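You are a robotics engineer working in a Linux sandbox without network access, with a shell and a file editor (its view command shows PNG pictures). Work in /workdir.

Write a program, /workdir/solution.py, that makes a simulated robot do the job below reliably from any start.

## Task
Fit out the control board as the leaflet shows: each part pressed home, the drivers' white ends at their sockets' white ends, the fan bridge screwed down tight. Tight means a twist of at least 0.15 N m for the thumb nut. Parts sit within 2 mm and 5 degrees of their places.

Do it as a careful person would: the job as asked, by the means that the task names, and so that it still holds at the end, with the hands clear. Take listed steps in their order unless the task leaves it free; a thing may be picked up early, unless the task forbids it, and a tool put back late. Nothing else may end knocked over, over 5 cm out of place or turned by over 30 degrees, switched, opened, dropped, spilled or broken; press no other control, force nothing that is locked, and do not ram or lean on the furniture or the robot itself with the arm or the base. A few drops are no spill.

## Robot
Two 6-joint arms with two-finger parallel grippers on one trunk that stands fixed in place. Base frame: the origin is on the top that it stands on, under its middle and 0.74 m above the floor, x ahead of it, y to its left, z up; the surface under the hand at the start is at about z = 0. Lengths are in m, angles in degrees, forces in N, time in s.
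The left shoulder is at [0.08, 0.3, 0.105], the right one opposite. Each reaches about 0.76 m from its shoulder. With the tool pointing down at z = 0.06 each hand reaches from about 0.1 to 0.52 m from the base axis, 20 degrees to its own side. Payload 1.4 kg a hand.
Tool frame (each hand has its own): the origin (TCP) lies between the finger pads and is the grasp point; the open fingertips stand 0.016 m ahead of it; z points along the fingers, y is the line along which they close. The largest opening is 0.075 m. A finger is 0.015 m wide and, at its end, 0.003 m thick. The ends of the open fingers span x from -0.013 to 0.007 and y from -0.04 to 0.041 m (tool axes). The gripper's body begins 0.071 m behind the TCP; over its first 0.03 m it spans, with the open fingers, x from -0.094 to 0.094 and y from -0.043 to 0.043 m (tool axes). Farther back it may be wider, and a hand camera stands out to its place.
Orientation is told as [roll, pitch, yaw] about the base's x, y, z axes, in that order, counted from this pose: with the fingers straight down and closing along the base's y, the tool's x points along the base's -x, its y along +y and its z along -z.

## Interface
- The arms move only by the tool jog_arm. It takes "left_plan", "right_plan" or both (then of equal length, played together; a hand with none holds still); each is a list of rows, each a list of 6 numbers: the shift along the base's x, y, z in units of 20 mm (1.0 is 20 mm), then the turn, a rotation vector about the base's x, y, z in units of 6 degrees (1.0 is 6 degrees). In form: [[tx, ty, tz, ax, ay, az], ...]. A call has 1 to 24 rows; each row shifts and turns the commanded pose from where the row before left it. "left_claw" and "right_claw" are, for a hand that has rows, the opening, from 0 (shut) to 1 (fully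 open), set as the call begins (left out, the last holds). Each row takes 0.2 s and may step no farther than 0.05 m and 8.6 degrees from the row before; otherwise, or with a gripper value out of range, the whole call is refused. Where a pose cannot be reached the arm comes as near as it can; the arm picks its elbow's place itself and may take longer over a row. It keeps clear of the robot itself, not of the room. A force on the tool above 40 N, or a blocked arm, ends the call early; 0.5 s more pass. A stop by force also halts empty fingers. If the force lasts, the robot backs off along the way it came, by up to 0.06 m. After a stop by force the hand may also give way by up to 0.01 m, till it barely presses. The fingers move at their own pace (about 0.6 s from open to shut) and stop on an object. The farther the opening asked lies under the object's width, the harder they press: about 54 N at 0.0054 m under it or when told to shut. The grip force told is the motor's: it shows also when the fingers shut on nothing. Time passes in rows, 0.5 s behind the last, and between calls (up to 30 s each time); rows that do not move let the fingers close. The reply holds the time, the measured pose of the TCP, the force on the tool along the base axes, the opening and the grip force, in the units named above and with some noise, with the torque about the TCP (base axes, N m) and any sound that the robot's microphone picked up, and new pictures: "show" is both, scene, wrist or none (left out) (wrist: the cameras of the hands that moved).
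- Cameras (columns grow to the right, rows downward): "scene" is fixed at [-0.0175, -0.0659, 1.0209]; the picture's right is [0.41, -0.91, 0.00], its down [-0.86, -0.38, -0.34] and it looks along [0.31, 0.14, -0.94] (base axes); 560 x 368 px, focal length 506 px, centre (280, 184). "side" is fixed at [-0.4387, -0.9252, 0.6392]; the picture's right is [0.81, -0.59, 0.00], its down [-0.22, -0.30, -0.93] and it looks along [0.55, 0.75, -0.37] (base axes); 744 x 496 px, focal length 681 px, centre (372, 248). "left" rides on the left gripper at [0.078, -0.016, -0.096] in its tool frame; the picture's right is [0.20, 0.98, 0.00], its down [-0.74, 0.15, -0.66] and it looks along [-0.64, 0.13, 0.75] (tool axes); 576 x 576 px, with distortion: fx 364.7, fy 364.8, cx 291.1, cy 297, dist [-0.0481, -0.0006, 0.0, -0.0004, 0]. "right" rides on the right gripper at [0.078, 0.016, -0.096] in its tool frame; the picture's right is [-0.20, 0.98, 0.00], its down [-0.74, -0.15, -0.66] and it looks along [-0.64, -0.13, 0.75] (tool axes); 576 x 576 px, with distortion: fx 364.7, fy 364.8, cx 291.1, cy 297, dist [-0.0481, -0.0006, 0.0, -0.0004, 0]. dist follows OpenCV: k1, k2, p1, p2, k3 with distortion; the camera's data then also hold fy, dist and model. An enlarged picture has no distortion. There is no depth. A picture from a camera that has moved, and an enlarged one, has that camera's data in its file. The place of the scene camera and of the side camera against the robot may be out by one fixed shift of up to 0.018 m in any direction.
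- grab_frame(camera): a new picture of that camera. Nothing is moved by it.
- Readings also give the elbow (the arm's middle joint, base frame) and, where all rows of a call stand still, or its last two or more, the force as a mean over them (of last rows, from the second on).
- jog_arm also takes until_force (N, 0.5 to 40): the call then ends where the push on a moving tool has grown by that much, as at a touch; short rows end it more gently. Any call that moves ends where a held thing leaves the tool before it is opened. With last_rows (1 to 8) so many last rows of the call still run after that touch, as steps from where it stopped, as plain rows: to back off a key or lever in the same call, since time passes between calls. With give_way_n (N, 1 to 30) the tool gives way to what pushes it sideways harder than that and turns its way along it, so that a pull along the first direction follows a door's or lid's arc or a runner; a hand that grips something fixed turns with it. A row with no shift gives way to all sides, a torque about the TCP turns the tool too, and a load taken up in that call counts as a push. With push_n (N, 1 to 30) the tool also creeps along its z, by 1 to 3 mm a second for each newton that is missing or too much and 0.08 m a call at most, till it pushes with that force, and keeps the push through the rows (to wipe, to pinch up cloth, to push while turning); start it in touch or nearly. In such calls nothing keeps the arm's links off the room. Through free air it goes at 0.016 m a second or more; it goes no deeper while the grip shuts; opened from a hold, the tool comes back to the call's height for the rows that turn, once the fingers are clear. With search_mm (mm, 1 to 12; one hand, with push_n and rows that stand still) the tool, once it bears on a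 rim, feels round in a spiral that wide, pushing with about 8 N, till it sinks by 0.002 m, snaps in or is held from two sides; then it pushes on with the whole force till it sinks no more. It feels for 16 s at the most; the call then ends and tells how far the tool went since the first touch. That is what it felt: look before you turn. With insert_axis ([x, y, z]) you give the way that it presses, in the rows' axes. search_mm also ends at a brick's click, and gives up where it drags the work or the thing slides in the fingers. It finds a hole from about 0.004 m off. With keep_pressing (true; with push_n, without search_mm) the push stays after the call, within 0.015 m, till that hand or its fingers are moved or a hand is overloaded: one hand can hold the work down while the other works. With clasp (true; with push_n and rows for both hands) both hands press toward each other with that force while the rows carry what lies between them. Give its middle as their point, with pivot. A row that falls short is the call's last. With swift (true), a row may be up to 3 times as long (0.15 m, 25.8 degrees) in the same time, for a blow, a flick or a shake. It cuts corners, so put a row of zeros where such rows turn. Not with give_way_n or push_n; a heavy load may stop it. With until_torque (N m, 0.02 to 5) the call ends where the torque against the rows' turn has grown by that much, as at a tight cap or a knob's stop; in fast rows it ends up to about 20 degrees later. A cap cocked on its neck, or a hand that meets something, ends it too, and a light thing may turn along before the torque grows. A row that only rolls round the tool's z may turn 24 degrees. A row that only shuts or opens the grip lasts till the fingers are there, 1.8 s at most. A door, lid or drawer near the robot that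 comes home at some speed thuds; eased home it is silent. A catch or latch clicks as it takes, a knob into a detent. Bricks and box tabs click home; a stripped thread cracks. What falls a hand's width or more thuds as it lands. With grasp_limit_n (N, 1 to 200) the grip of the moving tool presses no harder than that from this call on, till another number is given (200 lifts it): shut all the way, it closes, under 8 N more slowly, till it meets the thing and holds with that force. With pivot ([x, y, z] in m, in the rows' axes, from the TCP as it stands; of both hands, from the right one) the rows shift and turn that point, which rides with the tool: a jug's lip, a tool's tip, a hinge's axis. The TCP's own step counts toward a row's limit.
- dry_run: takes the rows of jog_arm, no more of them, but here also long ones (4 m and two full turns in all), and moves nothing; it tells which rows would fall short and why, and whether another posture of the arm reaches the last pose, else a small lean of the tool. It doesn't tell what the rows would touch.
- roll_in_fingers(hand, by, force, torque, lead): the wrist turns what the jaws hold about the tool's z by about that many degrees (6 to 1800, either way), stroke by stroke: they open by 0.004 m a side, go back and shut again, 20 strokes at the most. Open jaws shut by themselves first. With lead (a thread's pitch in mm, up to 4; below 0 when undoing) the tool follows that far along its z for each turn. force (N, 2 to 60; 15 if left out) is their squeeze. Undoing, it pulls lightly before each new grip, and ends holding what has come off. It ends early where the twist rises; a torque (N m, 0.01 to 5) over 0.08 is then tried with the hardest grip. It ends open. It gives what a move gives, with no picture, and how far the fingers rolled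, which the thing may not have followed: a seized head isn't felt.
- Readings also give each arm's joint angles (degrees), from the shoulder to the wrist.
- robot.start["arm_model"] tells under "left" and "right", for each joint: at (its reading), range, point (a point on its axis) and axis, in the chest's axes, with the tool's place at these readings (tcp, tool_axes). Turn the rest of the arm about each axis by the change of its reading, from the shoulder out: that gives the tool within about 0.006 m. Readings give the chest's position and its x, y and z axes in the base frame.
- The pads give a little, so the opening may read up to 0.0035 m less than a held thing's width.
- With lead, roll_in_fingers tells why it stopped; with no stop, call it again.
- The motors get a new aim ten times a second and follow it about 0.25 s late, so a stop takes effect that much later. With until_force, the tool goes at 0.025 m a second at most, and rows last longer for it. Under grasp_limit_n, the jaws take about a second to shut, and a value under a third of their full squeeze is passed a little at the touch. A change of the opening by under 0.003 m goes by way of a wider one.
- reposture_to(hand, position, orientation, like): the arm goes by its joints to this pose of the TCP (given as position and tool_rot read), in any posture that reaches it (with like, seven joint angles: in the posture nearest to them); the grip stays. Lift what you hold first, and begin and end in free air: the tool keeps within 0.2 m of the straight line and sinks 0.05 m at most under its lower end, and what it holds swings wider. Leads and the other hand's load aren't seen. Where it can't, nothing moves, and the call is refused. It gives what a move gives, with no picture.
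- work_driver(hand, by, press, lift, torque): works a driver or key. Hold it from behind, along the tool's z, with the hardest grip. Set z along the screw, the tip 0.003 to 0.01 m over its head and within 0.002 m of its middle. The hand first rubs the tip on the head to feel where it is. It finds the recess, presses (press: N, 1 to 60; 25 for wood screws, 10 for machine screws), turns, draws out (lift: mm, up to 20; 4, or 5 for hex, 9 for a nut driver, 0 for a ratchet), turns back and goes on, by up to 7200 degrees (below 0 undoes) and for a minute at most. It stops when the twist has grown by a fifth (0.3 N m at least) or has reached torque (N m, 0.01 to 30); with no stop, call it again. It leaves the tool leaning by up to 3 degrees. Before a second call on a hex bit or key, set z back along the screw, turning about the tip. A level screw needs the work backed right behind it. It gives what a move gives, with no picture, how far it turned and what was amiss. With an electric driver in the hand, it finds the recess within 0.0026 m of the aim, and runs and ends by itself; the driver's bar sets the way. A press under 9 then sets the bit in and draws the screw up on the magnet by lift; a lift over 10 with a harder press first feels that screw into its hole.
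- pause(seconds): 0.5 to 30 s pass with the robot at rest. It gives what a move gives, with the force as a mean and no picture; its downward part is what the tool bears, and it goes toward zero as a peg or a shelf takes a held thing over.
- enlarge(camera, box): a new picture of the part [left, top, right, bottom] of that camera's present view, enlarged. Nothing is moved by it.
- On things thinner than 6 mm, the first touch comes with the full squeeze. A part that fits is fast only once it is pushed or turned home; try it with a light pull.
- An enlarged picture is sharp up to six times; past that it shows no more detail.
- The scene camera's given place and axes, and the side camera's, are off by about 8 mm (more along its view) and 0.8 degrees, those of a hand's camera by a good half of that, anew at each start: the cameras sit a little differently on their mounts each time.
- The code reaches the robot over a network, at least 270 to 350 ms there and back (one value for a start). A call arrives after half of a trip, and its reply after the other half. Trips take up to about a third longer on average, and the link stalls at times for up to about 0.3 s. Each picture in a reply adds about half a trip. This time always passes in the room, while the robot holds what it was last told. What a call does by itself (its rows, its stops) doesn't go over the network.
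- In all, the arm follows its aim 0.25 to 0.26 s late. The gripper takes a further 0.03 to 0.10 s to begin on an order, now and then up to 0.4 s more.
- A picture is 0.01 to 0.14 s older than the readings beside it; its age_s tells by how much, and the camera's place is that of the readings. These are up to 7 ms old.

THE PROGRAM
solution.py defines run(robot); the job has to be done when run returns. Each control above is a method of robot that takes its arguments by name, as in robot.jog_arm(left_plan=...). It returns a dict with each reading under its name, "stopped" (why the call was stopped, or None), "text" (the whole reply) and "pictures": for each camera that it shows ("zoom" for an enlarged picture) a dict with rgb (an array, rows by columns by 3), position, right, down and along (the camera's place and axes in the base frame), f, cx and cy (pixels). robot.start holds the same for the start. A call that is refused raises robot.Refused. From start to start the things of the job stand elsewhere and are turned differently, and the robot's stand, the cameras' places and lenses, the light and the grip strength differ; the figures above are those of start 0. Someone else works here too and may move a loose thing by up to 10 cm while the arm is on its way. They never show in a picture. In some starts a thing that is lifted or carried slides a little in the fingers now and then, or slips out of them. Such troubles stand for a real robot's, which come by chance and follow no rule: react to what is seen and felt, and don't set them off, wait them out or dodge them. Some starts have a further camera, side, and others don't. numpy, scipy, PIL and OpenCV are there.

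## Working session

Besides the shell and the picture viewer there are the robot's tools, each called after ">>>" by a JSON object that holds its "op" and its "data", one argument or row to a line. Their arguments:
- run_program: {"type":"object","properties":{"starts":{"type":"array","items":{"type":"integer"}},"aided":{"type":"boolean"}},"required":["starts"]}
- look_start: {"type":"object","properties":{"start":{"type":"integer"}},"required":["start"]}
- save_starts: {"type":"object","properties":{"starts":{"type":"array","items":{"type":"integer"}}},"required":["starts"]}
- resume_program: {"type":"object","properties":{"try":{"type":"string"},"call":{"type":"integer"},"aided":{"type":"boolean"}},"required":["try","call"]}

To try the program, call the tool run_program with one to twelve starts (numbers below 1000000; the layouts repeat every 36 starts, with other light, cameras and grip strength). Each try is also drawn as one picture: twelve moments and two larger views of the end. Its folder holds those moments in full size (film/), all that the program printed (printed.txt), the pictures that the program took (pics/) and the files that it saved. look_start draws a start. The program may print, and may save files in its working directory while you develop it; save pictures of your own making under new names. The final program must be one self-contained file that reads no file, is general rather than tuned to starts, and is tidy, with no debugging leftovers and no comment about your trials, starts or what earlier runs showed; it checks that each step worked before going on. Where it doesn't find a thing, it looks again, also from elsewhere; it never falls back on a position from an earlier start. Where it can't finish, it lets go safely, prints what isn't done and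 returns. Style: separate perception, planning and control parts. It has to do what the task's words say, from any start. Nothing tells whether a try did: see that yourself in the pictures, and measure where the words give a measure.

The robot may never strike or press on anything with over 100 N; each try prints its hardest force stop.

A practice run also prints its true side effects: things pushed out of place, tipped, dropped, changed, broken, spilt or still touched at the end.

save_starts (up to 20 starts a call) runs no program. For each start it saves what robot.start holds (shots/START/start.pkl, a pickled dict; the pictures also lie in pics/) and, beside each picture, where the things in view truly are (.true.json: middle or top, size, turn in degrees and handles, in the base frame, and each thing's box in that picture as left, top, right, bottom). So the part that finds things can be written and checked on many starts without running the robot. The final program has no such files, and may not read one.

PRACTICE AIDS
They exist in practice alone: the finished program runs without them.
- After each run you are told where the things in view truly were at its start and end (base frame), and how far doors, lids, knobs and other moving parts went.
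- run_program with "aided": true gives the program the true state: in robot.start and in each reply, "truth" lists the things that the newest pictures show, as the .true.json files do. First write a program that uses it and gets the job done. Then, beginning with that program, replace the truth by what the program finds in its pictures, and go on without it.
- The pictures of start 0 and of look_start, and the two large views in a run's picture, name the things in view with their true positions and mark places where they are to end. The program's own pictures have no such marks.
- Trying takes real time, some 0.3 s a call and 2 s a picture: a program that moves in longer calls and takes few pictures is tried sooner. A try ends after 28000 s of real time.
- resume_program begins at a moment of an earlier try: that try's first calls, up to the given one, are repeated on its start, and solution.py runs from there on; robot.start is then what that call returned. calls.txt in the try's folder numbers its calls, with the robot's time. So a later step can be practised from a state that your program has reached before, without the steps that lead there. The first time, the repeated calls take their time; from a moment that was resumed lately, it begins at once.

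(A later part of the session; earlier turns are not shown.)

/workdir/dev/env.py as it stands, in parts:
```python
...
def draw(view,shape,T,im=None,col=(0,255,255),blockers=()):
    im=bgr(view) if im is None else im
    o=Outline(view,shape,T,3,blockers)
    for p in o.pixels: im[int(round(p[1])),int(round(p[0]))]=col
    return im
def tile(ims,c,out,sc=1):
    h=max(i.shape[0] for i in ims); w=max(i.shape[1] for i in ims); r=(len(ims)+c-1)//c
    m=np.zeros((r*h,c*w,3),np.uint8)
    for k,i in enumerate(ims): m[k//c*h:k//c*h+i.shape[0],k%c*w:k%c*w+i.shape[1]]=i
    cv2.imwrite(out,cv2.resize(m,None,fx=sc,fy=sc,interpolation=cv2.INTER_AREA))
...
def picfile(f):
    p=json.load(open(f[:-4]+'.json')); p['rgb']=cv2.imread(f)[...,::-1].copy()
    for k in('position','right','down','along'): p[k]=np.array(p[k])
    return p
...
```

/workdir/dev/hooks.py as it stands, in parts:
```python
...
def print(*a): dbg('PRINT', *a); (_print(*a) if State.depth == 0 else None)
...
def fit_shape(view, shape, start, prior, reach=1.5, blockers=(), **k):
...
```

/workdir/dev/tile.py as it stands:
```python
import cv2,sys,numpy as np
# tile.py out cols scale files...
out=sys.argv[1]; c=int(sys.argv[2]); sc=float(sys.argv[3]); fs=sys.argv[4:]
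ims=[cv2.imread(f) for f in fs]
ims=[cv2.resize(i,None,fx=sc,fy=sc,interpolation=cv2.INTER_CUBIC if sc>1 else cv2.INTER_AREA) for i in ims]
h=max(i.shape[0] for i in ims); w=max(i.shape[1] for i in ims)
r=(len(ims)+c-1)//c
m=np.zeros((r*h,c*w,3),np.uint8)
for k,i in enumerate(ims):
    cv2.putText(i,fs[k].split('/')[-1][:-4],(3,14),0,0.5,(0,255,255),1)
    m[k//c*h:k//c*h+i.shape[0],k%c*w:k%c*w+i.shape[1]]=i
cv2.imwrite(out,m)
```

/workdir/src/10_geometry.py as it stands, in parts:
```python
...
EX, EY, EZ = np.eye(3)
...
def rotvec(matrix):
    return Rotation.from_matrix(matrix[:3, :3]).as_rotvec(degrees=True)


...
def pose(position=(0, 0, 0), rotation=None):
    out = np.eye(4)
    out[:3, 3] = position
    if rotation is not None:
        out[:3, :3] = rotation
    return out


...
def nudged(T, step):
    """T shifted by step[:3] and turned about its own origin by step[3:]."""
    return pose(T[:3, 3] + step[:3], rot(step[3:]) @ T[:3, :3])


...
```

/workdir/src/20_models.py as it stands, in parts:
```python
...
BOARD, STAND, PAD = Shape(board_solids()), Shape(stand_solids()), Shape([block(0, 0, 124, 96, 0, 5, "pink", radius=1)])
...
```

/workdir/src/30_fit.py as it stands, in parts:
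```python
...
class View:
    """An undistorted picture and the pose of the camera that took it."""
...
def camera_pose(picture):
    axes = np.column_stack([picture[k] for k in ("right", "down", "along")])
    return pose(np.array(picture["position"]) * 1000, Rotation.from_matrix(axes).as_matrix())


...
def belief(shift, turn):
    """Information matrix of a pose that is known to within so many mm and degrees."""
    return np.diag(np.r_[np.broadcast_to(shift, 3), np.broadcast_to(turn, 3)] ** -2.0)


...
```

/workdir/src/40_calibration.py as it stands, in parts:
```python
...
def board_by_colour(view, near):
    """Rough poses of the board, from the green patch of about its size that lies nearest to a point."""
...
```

```bash
cd /workdir && for s in 3 21 27; do echo == $s; cat runs/013_start$s/debug.txt | cut -c1-170; done; ls runs/013_start28 runs/013_start28/pics | head -60
```

```text
== 3
  49  115  calibrate  -> None  (cpu 12)
  49  115  > survey 
  51  119   chart #1 [231. -84. 307.]
  52  119   identify #2 blue fuse@[223. -27.   2.] up[ 0. -1.  0.] ev 149 lead 42 sup 0.89 low -0.1
  53  119   identify #3 relay@[ 249. -226.   11.] up[-1. -0.  0.] ev 284 lead 25 sup 0.85 low -0.5
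  54  119   identify #4 plug@[ 432. -136.   11.] up[ 0. -0.  1.] ev 168 lead 50 sup 0.83 low -0.4
  55  119   identify #5 thumb nut@[168. -74.  20.] up[-0.  0.  1.] ev 67 lead 67 sup 0.71 low 9.4
  56  119   identify #6 thumb nut@[440. -53.  19.] up[0. 0. 1.] ev 52 lead 52 sup 0.62 low 8.1
  59  134   chart #7 [ 95.  50. 302.]
  60  134   identify #8 blue driver@[212. 129.  13.] up[0. 0. 1.] ev 393 lead 120 sup 0.91 low 1.0
  61  134   identify #9 blue driver@[367. 238.   6.] up[ 1. -0. -0.] ev 339 lead 116 sup 0.82 low -1.2
  62  134   identify #10 gold driver@[310. 170.  16.] up[-0.  0.  1.] ev 406 lead 211 sup 0.87 low 4.2
  63  134   identify #11 red fuse@[377. 166.  17.] up[-0. -0. -1.] ev -1 lead 16 sup 0.32 low 6.9
  64  134   identify #12 gold driver@[389. 152.   6.] up[-0.  1. -0.] ev 6 lead 12 sup 0.22 low -4.6
  66  150   chart #13 [367. 309. 294.]
  68  156   chart #14 [134. 301. 217.]
  69  156   identify #15 blue driver@[251. 351.  13.] up[-0.  0.  1.] ev 417 lead 158 sup 0.93 low 1.1
  72  166   chart #16 [369.  48. 293.]
  73  166   identify #17 red fuse@[ 402. -227.    8.] up[-0.  -1.  -0.2] ev 139 lead 31 sup 0.81 low 3.6
  76  177   chart #18 [217. 164. 215.]
  79  184   chart #19 [170.  -7. 265.]
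  81  189   chart #20 [ 440. -181.  289.]
  82  189   identify #21 plug@[ 473. -258.   13.] up[ 0. -0.  1.] ev 160 lead 56 sup 0.86 low 1.0
  82  189  survey -> None missing [] fixtures ['board', 'stand', 'pad'] 
  82  189  blue fuse@[223. -27.   2.] up[ 0. -1.  0.]
  82  189  relay@[ 249. -226.   11.] up[-1. -0.  0.]
  82  189  plug@[ 432. -136.   12.] up[ 0. -0.  1.]
  82  189  thumb nut@[168. -74.  20.] up[-0.  0.  1.]
  82  189  thumb nut@[440. -53.  19.] up[0. 0. 1.]
  82  189  blue driver@[212. 129.  12.] up[0. 0. 1.]
  82  189  blue driver@[367. 238.   8.] up[ 1. -0. -0.]
  82  189  gold driver@[310. 170.  16.] up[-0.  0.  1.]
  82  189  fan bridge@[405. 202.   7.] up[-0. -0.  1.]
  82  189  blue driver@[251. 351.  12.] up[-0.  0.  1.]
  82  189  red fuse@[ 402. -227.    8.] up[-0.  -1.  -0.2]
  82  189  plug@[ 473. -258.   12.] up[ 0. -0.  1.]
  82  189  > recover 
  84  196  PRINT Not done: driver X, driver Y, driver Z, driver FEED, 15 A fuse, 10 A fuse, relay, BED plug, HEAD plug, fan bridge, left nut, right nut
  84  196  END wall 340 cpu 31
== 21
  44  101  calibrate  -> None  (cpu 10)
  44  101  > survey 
  46  104   chart #1 [ 215. -108.  302.]
  47  104   identify #2 plug@[ 352. -287.   11.] up[ 0. -1.  0.] ev 221 lead 43 sup 0.86 low 4.8
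  48  104   identify #3 plug@[ 249. -213.   14.] up[ 0. -0.  1.] ev 126 lead 43 sup 0.83 low 2.4
  49  104   identify #4 red fuse@[ 343. -367.   15.] up[-0. -1.  0.] ev 48 lead 1 sup 0.30 low 12.2
  50  104   identify #5 thumb nut@[ 112. -123.   21.] up[-0. -0.  1.] ev 76 lead 76 sup 0.72 low 9.5
  51  104   identify #6 thumb nut@[ 380. -106.   20.] up[0. 0. 1.] ev 58 lead 58 sup 0.68 low 8.7
  54  117   chart #7 [141.  72. 312.]
  55  117   identify #8 blue driver@[127. 248.  10.] up[ 0. -0.  1.] ev 407 lead 190 sup 0.83 low -1.3
  56  117   identify #9 blue driver@[129. 192.  10.] up[ 0. -0.  1.] ev 401 lead 204 sup 0.88 low -1.1
  57  117   identify #10 blue driver@[119.   3.  10.] up[0. 0. 1.] ev 328 lead 42 sup 0.71 low -1.4
  58  117   identify #11 red fuse@[373. 174.   8.] up[ 0. -0. -1.] ev 18 lead 14 sup 0.33 low -2.0
  59  117   identify #12 blue fuse@[180.  -0.   3.] up[-0.  1.  0.] ev 141 lead 51 sup 0.90 low 0.7
  60  117   identify #13 red fuse@[288. 136.  10.] up[-0.  0. -1.] ev 114 lead 51 sup 0.85 low 0.1
  62  130   chart #14 [262. 322. 311.]
  63  130   identify #15 red fuse@[388. 288.   6.] up[0. 1. 0.] ev 24 lead 13 sup 0.36 low 3.9
  64  130   identify #16 relay@[266. 169.   9.] up[-0.   1.  -0.1] ev 23 lead 2 sup 0.21 low -0.2
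  65  130   identify #17 gold driver@[372. 217.   8.] up[-0.  -1.  -0.1] ev -12 lead 10 sup 0.22 low -1.8
  66  130   identify #18 red fuse@[393. 267.  12.] up[-0.1  0.1  1. ] ev -0 lead 13 sup 0.38 low 1.5
  69  148   chart #19 [371.  54. 299.]
  70  148   identify #20 relay@[387. 153.   9.] up[-1. -0.  0.] ev 1 lead 0 sup 0.28 low -2.9
  71  148   identify #21 relay@[251. 171.  12.] up[ 1.  -0.   0.1] ev 21 lead 6 sup 0.19 low -0.1
  72  148   identify #22 red fuse@[371. 215.  12.] up[ 0.1 -0.  -1. ] ev 8 lead 14 sup 0.32 low 1.6
  73  148   identify #23 red fuse@[396. 268.  10.] up[1. 0. 0.] ev -16 lead 1 sup 0.24 low 0.1
  74  148   identify #24 red fuse@[399. 170.  13.] up[ 0. -0. -1.] ev 20 lead 14 sup 0.26 low 2.7
  76  165   chart #25 [ 87. 201. 197.]
  78  170   chart #26 [ 93. 361. 244.]
  79  170   identify #27 red fuse@[355. 241.  12.] up[-0.1 -1.   0. ] ev 22 lead 11 sup 0.58 low 8.6
  82  180   chart #28 [ 65.   0. 246.]
  84  185   chart #29 [ 425. -201.  301.]
  85  185   identify #30 relay@[ 253. -326.   17.] up[-0.  0.  1.] ev 320 lead 62 sup 0.90 low -0.1
  87  190   chart #31 [ 264. -268.  228.]
  89  195   chart #32 [  95. -175.  241.]
  91  200   chart #33 [ 325. -293.  233.]
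  94  207   chart #34 [150.  28. 267.]
  96  212   chart #35 [404.  92. 260.]
  97  212   identify #36 gold driver@[407. 135.  10.] up[0.  0.1 1. ] ev 27 lead 8 sup 0.38 low -2.9
  98  212   identify #37 red fuse@[394. 208.  17.] up[-0.1 -0.2  1. ] ev 32 lead 15 sup 0.55 low 7.1
 100  220   chart #38 [320. 266. 303.]
 101  220   identify #39 relay@[260. 168.   9.] up[-0.  1.  0.] ev 2 lead 4 sup 0.23 low 0.9
 104  230   chart #40 [409. -15. 308.]
 106  235   chart #41 [ 228. -352.  237.]
 108  240   chart #42 [  38. -166.  286.]
 110  244   chart #43 [291. -95. 262.]
 112  248   chart #44 [ 248. -191.  309.]
 115  255   chart #45 [164. 164. 284.]
 117  261   chart #46 [361. 352. 293.]
 118  261   identify #47 gold driver@[256. 182.  14.] up[-0. -0.  1.] ev 455 lead 238 sup 0.90 low 2.7
 118  261  survey -> None missing [] fixtures ['board', 'stand', 'pad'] 
 118  261  plug@[ 352. -287.   11.] up[ 0. -1.  0.]
 118  261  plug@[ 249. -213.   12.] up[ 0. -0.  1.]
 118  261  thumb nut@[ 112. -123.   21.] up[-0. -0.  1.]
 118  261  thumb nut@[ 380. -106.   20.] up[0. 0. 1.]
 118  261  blue driver@[127. 248.  12.] up[ 0. -0.  1.]
 118  261  blue driver@[129. 192.  12.] up[ 0. -0.  1.]
 118  261  blue driver@[119.   3.  12.] up[0. 0. 1.]
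 118  261  blue fuse@[180.  -0.   2.] up[-0.  1.  0.]
 118  261  red fuse@[288. 136.  10.] up[-0.  0. -1.]
 118  261  relay@[ 253. -326.   17.] up[-0.  0.  1.]
 118  261  fan bridge@[385. 210.   8.] up[-0. -0.  1.]
 118  261  gold driver@[256. 182.  17.] up[-0. -0.  1.]
 118  261  > recover 
 120  270  PRINT Not done: driver X, driver Y, driver Z, driver FEED, 15 A fuse, 10 A fuse, relay, BED plug, HEAD plug, fan bridge, left nut, right nut
 120  270  END wall 501 cpu 53
== 27
  54  123  calibrate  -> None  (cpu 13)
  54  123  > survey 
  56  127   chart #1 [ 275. -237.  298.]
  57  127   identify #2 blue driver@[208. -10.  12.] up[-0. -0.  1.] ev 368 lead 196 sup 0.87 low 0.5
  58  127   identify #3 relay@[223.  43.  19.] up[-0.  0.  1.] ev 367 lead 52 sup 0.88 low 1.4
  59  127   identify #4 plug@[ 179. -102.   12.] up[-0. -0.  1.] ev 161 lead 55 sup 0.90 low 0.5
  60  127   identify #5 plug@[ 391. -279.   15.] up[0. 0. 1.] ev 163 lead 57 sup 0.83 low 3.1
  61  127   identify #6 blue driver@[212. 107.  12.] up[0. 0. 1.] ev 574 lead 193 sup 0.86 low 0.1
  62  127   identify #7 red fuse@[ 236. -381.    8.] up[-0.   1.  -0.2] ev 70 lead 19 sup 0.26 low 4.2
  63  127   identify #8 thumb nut@[ 438. -185.   21.] up[ 0. -0.  1.] ev 44 lead 44 sup 0.58 low 9.6
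  66  146   chart #9 [389. -10. 304.]
  67  146   identify #10 blue fuse@[468.  58.   4.] up[-0.  1.  0.] ev 142 lead 52 sup 0.84 low 1.2
  68  146   identify #11 relay@[437. 126.   6.] up[-0. -1.  0.] ev 37 lead 3 sup 0.26 low -2.3
  69  146   identify #12 gold driver@[301. 146.  11.] up[ 0. -0. -1.] ev 285 lead 77 sup 0.91 low -0.3
  70  146   identify #13 red fuse@[452. -72.   4.] up[-0.  -1.   0.1] ev 160 lead 67 sup 0.92 low 1.6
  71  146   identify #14 thumb nut@[459.   7.  18.] up[0.2 0.  1. ] ev 43 lead 43 sup 0.62 low 6.5
  72  146   identify #15 thumb nut@[459. 105.   9.] up[-0.1 -0.   1. ] ev -39 lead -39 sup 0.20 low -2.0
  74  159   chart #16 [167. 230. 219.]
  76  163   chart #17 [328. 209. 305.]
  78  169   chart #18 [ 38. 121. 244.]
  79  169   identify #19 blue driver@[215. 126.  11.] up[-0.  0. -1.] ev 257 lead 47 sup 0.91 low -1.0
  82  179   chart #20 [ 288. -281.  259.]
  83  179   identify #21 thumb nut@[ 439. -187.   19.] up[0. 0. 1.] ev 44 lead 44 sup 0.61 low 8.0
  85  184   chart #22 [  63. -217.  214.]
  87  190   chart #23 [ 242. -138.  310.]
  88  190   identify #24 thumb nut@[ 436. -181.   21.] up[ 0. -0.  1.] ev 49 lead 49 sup 0.63 low 10.1
  91  199   chart #25 [ 98.  51. 307.]
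  93  204   chart #26 [354. 329. 293.]
  95  208   chart #27 [255. 342. 213.]
  98  218   chart #28 [334. -30. 279.]
  99  218   identify #29 thumb nut@[455.   6.  18.] up[0. 0. 1.] ev 57 lead 57 sup 0.68 low 7.3
  99  218  survey -> None missing [] fixtures ['board', 'pad', 'stand'] 
  99  218  blue driver@[208. -10.  12.] up[-0. -0.  1.]
  99  218  relay@[223.  43.  17.] up[-0.  0.  1.]
  99  218  plug@[ 179. -102.   11.] up[-0. -0.  1.]
  99  218  plug@[ 391. -279.   15.] up[0. 0. 1.]
  99  218  blue driver@[212. 107.  12.] up[0. 0. 1.]
  99  218  blue fuse@[468.  58.   2.] up[-0.  1.  0.]
  99  218  gold driver@[301. 146.  12.] up[ 0. -0. -1.]
  99  218  red fuse@[452. -72.   2.] up[-0.  -1.   0.1]
  99  218  fan bridge@[436. 182.   8.] up[0. 0. 1.]
  99  218  blue driver@[215. 126.  12.] up[-0.  0. -1.]
  99  218  thumb nut@[ 436. -181.   21.] up[ 0. -0.  1.]
  99  218  thumb nut@[455.   6.  18.] up[0. 0. 1.]
  99  218  > recover 
 101  224  PRINT Not done: driver X, driver Y, driver Z, driver FEED, 15 A fuse, 10 A fuse, relay, BED plug, HEAD plug, fan bridge, left nut, right nut
 101  224  END wall 393 cpu 33
runs/013_start28:
calls.txt
debug.txt
film
film.png
log.pkl
pics
printed.txt
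solution.py

runs/013_start28/pics:
000_left.json
000_left.png
000_right.json
000_right.png
000_scene.json
000_scene.png
000_side.json
000_side.png
001_zoom.json
001_zoom.png
002_zoom.json
002_zoom.png
008_zoom.json
008_zoom.png
011_zoom.json
011_zoom.png
013_zoom.json
013_zoom.png
016_zoom.json
016_zoom.png
018_zoom.json
018_zoom.png
021_zoom.json
021_zoom.png
023_zoom.json
023_zoom.png
026_zoom.json
026_zoom.png
029_zoom.json
029_zoom.png
032_zoom.json
032_zoom.png
035_zoom.json
035_zoom.png
037_zoom.json
037_zoom.png
041_zoom.json
041_zoom.png
044_zoom.json
044_zoom.png
046_zoom.json
046_zoom.png
052_zoom.json
052_zoom.png
055_zoom.json
055_zoom.png
057_zoom.json
057_zoom.png
060_zoom.json
```

```bash
cd /workdir && python3 dev/tile.py tmp/a.png 6 0.4 $(ls runs/013_start28/pics/0*_zoom.png) && cat runs/013_start28/calls.txt | cut -c1-120 | head -80 | tail -60
```

```text
17 31.5 s enlarge
18 35.1 s jog_arm
19 35.4 s enlarge
20 38.2 s jog_arm
21 38.6 s enlarge
22 43.4 s jog_arm
23 43.7 s enlarge
24 49.1 s jog_arm
25 49.4 s enlarge
26 54.9 s jog_arm
27 55.2 s enlarge
28 58.9 s jog_arm
29 59.2 s enlarge
30 65.5 s jog_arm
31 66.9 s jog_arm
32 67.3 s enlarge
33 70.9 s jog_arm
34 71.2 s enlarge
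35 74.8 s jog_arm
36 75.1 s enlarge
37 81.2 s jog_arm
38 82.6 s jog_arm
39 86.2 s jog_arm
40 86.6 s enlarge
41 92.5 s jog_arm
42 92.8 s enlarge
43 96.9 s jog_arm
44 97.3 s enlarge
45 100.1 s jog_arm
46 100.4 s enlarge
47 103.3 s jog_arm
48 103.6 s enlarge
49 106.9 s jog_arm
50 107.2 s enlarge
51 110.2 s jog_arm
52 110.5 s enlarge
53 113.5 s jog_arm
54 113.8 s enlarge
55 116.7 s jog_arm
56 117.0 s enlarge
57 120.2 s jog_arm
58 120.5 s enlarge
59 123.5 s jog_arm
60 123.8 s enlarge
61 126.7 s jog_arm
62 127.0 s enlarge
63 129.8 s jog_arm
64 130.3 s enlarge
65 133.2 s jog_arm
66 133.5 s enlarge
67 136.8 s jog_arm
68 137.1 s enlarge
69 140.0 s jog_arm
70 140.3 s enlarge
71 143.3 s jog_arm
72 143.7 s enlarge
73 147.4 s jog_arm
74 147.8 s enlarge
75 149.5 s jog_arm
76 155.2 s jog_arm
```

View /workdir/tmp/a.png

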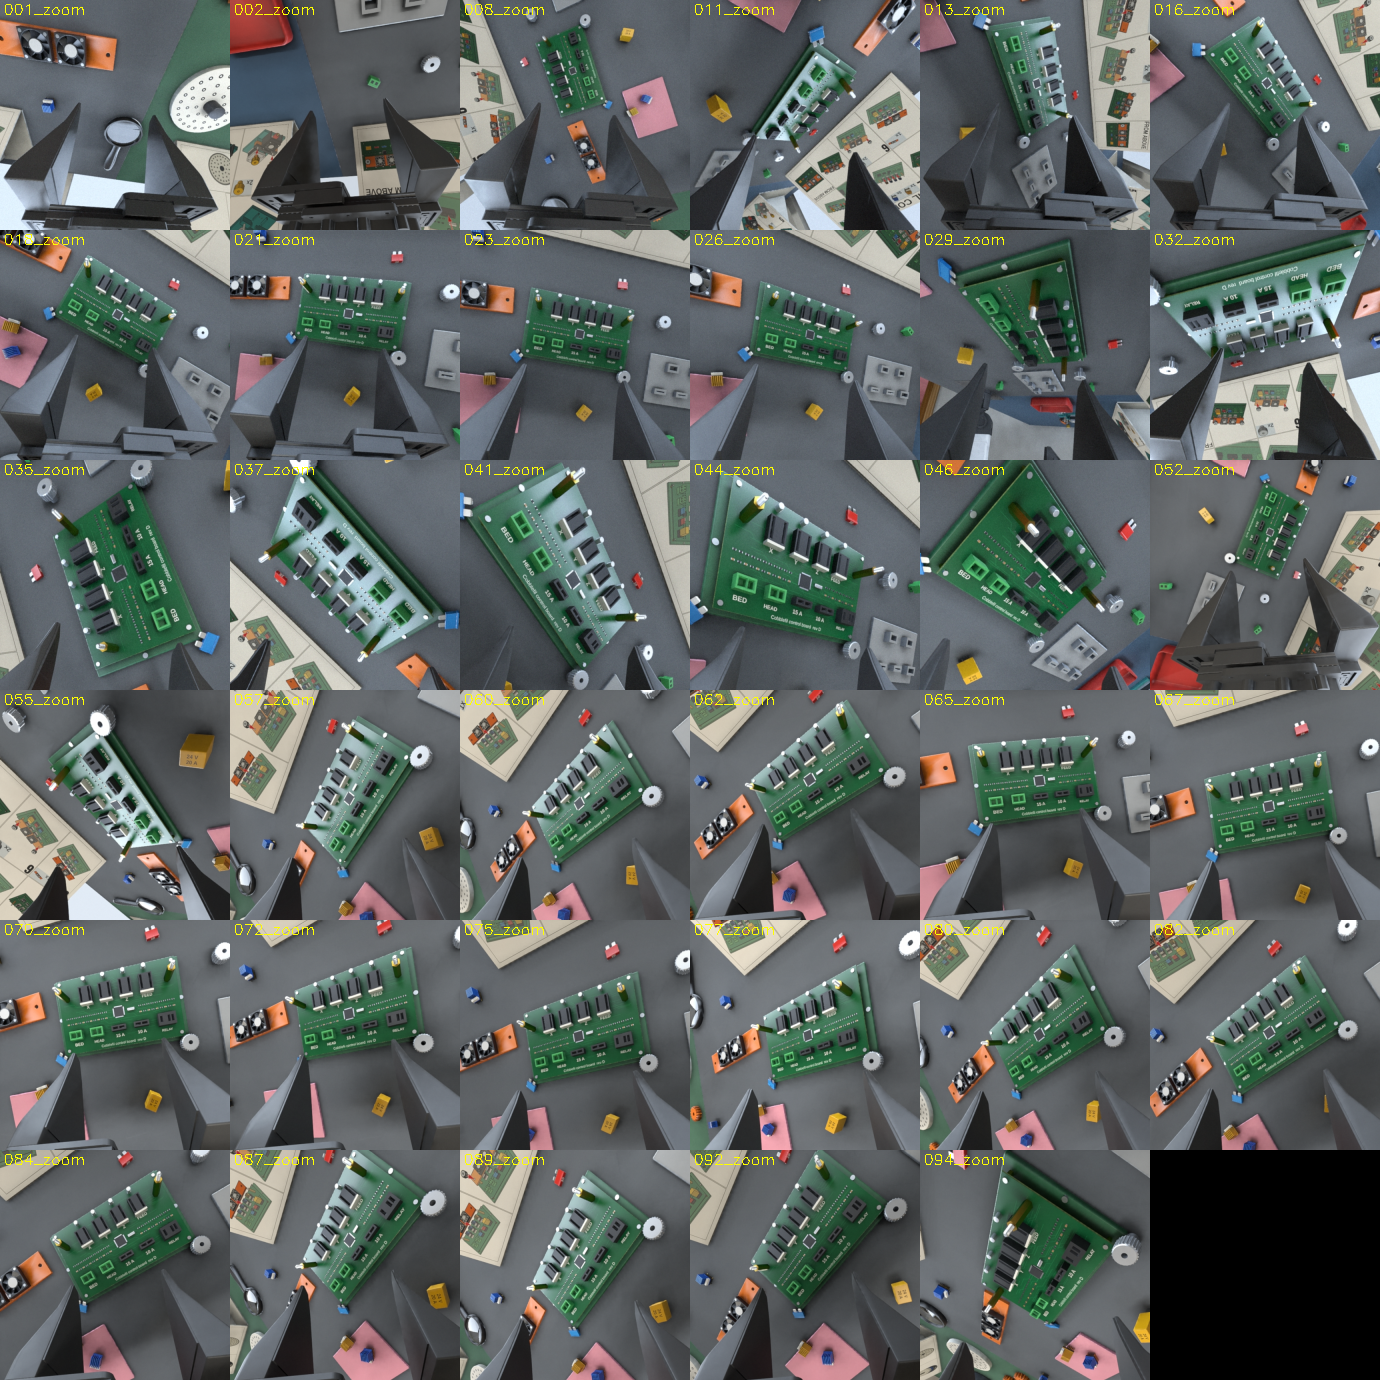

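```bash
cd /workdir && cat > dev/t20.py <<'E'
exec(open('/workdir/dev/env.py').read())
run=sys.argv[1]
fs=sorted(glob.glob(f'runs/{run}/pics/*_zoom.png'))[2:]
exp=pose((350,0,15.6))
ims=[]
for f in fs:
    p=picfile(f); v=View(p,camera_pose(p))
    starts=board_by_colour(v,exp[:3,3])
    loose=belief(25,6)
    att=[nudged(start, np.r_[np.zeros(3), tilt]) for start in starts for tilt in (np.zeros(3), 4 * EX, -4 * EX, 4 * EY, -4 * EY)]
    fits=[fit_shape(v,BOARD,s,loose,reach=10,quick=True) for s in att]
    if not fits: print(f[-12:],'none'); continue
    b=max(fits,key=lambda f:f.evidence); b2=fit_shape(v,BOARD,b.pose,loose,reach=3)
    print(f[-12:],p['rgb'].shape,'f %.0f'%p['f'],'sup %.2f %.2f ev %.0f'%(b.support,b2.support,b2.evidence),b2.pose[:3,3],rotvec(b2.pose), [round(x.evidence) for x in fits])
    ims.append(draw(v,BOARD,b2.pose))
tile(ims[-12:-6],3,'tmp/a.png')
E
python3 dev/t20.py 013_start28
```

```text
008_zoom.png (576, 576, 3) f 338 sup 0.82 0.81 ev 916 [355.28  -8.52   9.27] [  2.45  -1.07 -90.8 ] [-26, -98, -115, -64, -77, 948, 984, 950, 961, 964]
011_zoom.png (576, 576, 3) f 453 sup 0.37 0.33 ev 20 [ 829.48 -509.58   -6.06] [  1.34   2.26 -47.92] [-73, -97, -95, -25, -95, -59, 51, -65, 17, -160]
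013_zoom.png none
016_zoom.png (576, 576, 3) f 340 sup 0.37 0.37 ev -120 [361.25 -40.33 -36.73] [-3.76 -9.37 88.66] [-278, -262, -373, -257, -115, -265, -235, -355, -157, -219]
018_zoom.png (576, 576, 3) f 346 sup 0.39 0.34 ev -151 [348.34 -33.15 -17.19] [-8.57 -0.62 88.61] [-122, -224, -72, -140, -159, -225, -222, -198, -223, -184]
021_zoom.png (576, 576, 3) f 348 sup 0.34 0.33 ev -168 [344.94 -24.77 -13.64] [-6.35 -6.61 88.82] [-173, -155, -226, -187, -149, -280, -301, -200, -381, -436]
023_zoom.png (576, 576, 3) f 448 sup 0.36 0.37 ev -94 [353.45 -39.03 -30.66] [-8.74 -0.16 88.88] [-196, -207, -126, -242, -300, -407, -416, -305, -409, -401]
026_zoom.png (576, 576, 3) f 448 sup 0.75 0.75 ev 965 [341.92 -28.29  24.75] [  0.38  -1.87 -90.04] [-244, -294, -232, -194, -249, 1006, 997, 998, 998, 1013]
029_zoom.png (576, 576, 3) f 445 sup 0.84 0.84 ev 1442 [349.85 -24.7   19.88] [  1.44  -1.27 -90.99] [131, 7, 125, 10, 327, 1447, 1458, 1454, 1450, 1441]
032_zoom.png none
035_zoom.png (576, 576, 3) f 550 sup 0.80 0.80 ev 1569 [353.06 -10.11   7.79] [  2.63  -0.89 -90.17] [-54, -24, -67, -10, -41, 1154, 1159, 1151, 1153, 1156]
037_zoom.png none
041_zoom.png none
044_zoom.png (576, 576, 3) f 566 sup 0.29 0.24 ev -404 [341.51 -39.51  13.31] [ -2.26   0.98 -89.81] [-318, -324, -225, -225, -330, -171, -80, -51, -43, -144]
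046_zoom.png (576, 576, 3) f 750 sup 0.87 0.78 ev 1539 [349.42 -23.35  23.49] [  1.77  -1.06 -90.34] [-28, -10, -25, -9, -32, 1300, 1305, 1295, 1304, 1295]
052_zoom.png (576, 576, 3) f 338 sup 0.80 0.79 ev 854 [354.94 -18.41  11.8 ] [ -0.9    0.13 -93.47] [-91, -126, -134, -38, -126, 919, 909, 903, 910, 917]
055_zoom.png none
057_zoom.png none
060_zoom.png (576, 576, 3) f 523 sup 0.23 0.23 ev -429 [327.79  18.66 -25.57] [ -1.18  -0.59 -77.71] [-497, -536, -509, -509, -535, -421, -491, -460, -454, -408]
062_zoom.png (576, 576, 3) f 413 sup 0.24 0.23 ev -48 [347.97  -0.35 -29.66] [ -1.29   5.04 -93.11] [-204, -222, -295, -144, -158, -262, -345, -317, -49, -278]
065_zoom.png (576, 576, 3) f 411 sup 0.35 0.33 ev -209 [342.45 -21.9  -21.4 ] [ -2.96  -9.62 -93.51] [-253, -226, -181, -306, -258, -378, -366, -176, -338, -282]
067_zoom.png (576, 576, 3) f 535 sup 0.36 0.31 ev -242 [350.5   -6.86 -29.96] [-10.17  -3.08  86.48] [-160, -203, -124, -215, -263, -305, -332, -211, -127, -319]
070_zoom.png (576, 576, 3) f 410 sup 0.29 0.32 ev -225 [348.5  -10.04 -27.77] [-0.99 -4.86 86.69] [-351, -343, -308, -282, -313, -485, -393, -499, -488, -455]
072_zoom.png (576, 576, 3) f 416 sup 0.28 0.28 ev -307 [343.77  -4.01 -12.28] [-7.55 -0.07 85.98] [-347, -324, -286, -405, -296, -511, -412, -398, -501, -484]
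075_zoom.png (576, 576, 3) f 534 sup 0.31 0.31 ev -256 [347.92   5.52 -22.91] [-6.48 -2.47 85.16] [-291, -296, -237, -335, -252, -488, -441, -539, -446, -417]
077_zoom.png (576, 576, 3) f 529 sup 0.33 0.31 ev 16 [345.09  17.79 -13.88] [ -2.08   6.93 -92.44] [-124, -109, -286, -186, -220, -225, -135, -152, 25, -134]
080_zoom.png (576, 576, 3) f 535 sup 0.27 0.29 ev -39 [346.33  16.84 -17.35] [ -2.33   5.79 -93.06] [-169, -211, -223, -294, -222, -303, -284, -237, -64, -222]
082_zoom.png (576, 576, 3) f 528 sup 0.30 0.29 ev 84 [349.39   0.57 -27.29] [ -2.62   1.07 -94.1 ] [-286, -206, -177, -42, -199, 38, 49, -192, 88, -294]
084_zoom.png (576, 576, 3) f 416 sup 0.32 0.35 ev -45 [342.01 -14.9   -8.16] [ -1.63   3.24 -93.32] [-215, -192, -154, -349, -222, -152, -281, -209, -30, -189]
087_zoom.png (576, 576, 3) f 418 sup 0.20 0.21 ev -490 [339.56  14.8  -28.06] [  2.73   1.28 -87.01] [-539, -467, -528, -529, -582, -560, -450, -581, -545, -559]
089_zoom.png (576, 576, 3) f 532 sup 0.24 0.23 ev -403 [353.12  16.74 -29.2 ] [-4.96 -7.98 92.18] [-432, -478, -461, -494, -404, -443, -474, -439, -481, -437]
092_zoom.png (576, 576, 3) f 425 sup 0.34 0.34 ev -187 [350.96   0.14 -35.39] [ 2.29 -7.46 86.97] [-199, -190, -239, -236, -242, -365, -320, -332, -517, -384]
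094_zoom.png (576, 576, 3) f 699 sup 0.78 0.78 ev 1504 [346.79  -7.16  21.04] [  0.48   2.99 -92.97] [-211, -96, -352, -357, -306, 1124, 1108, 67, 620, 941]
```

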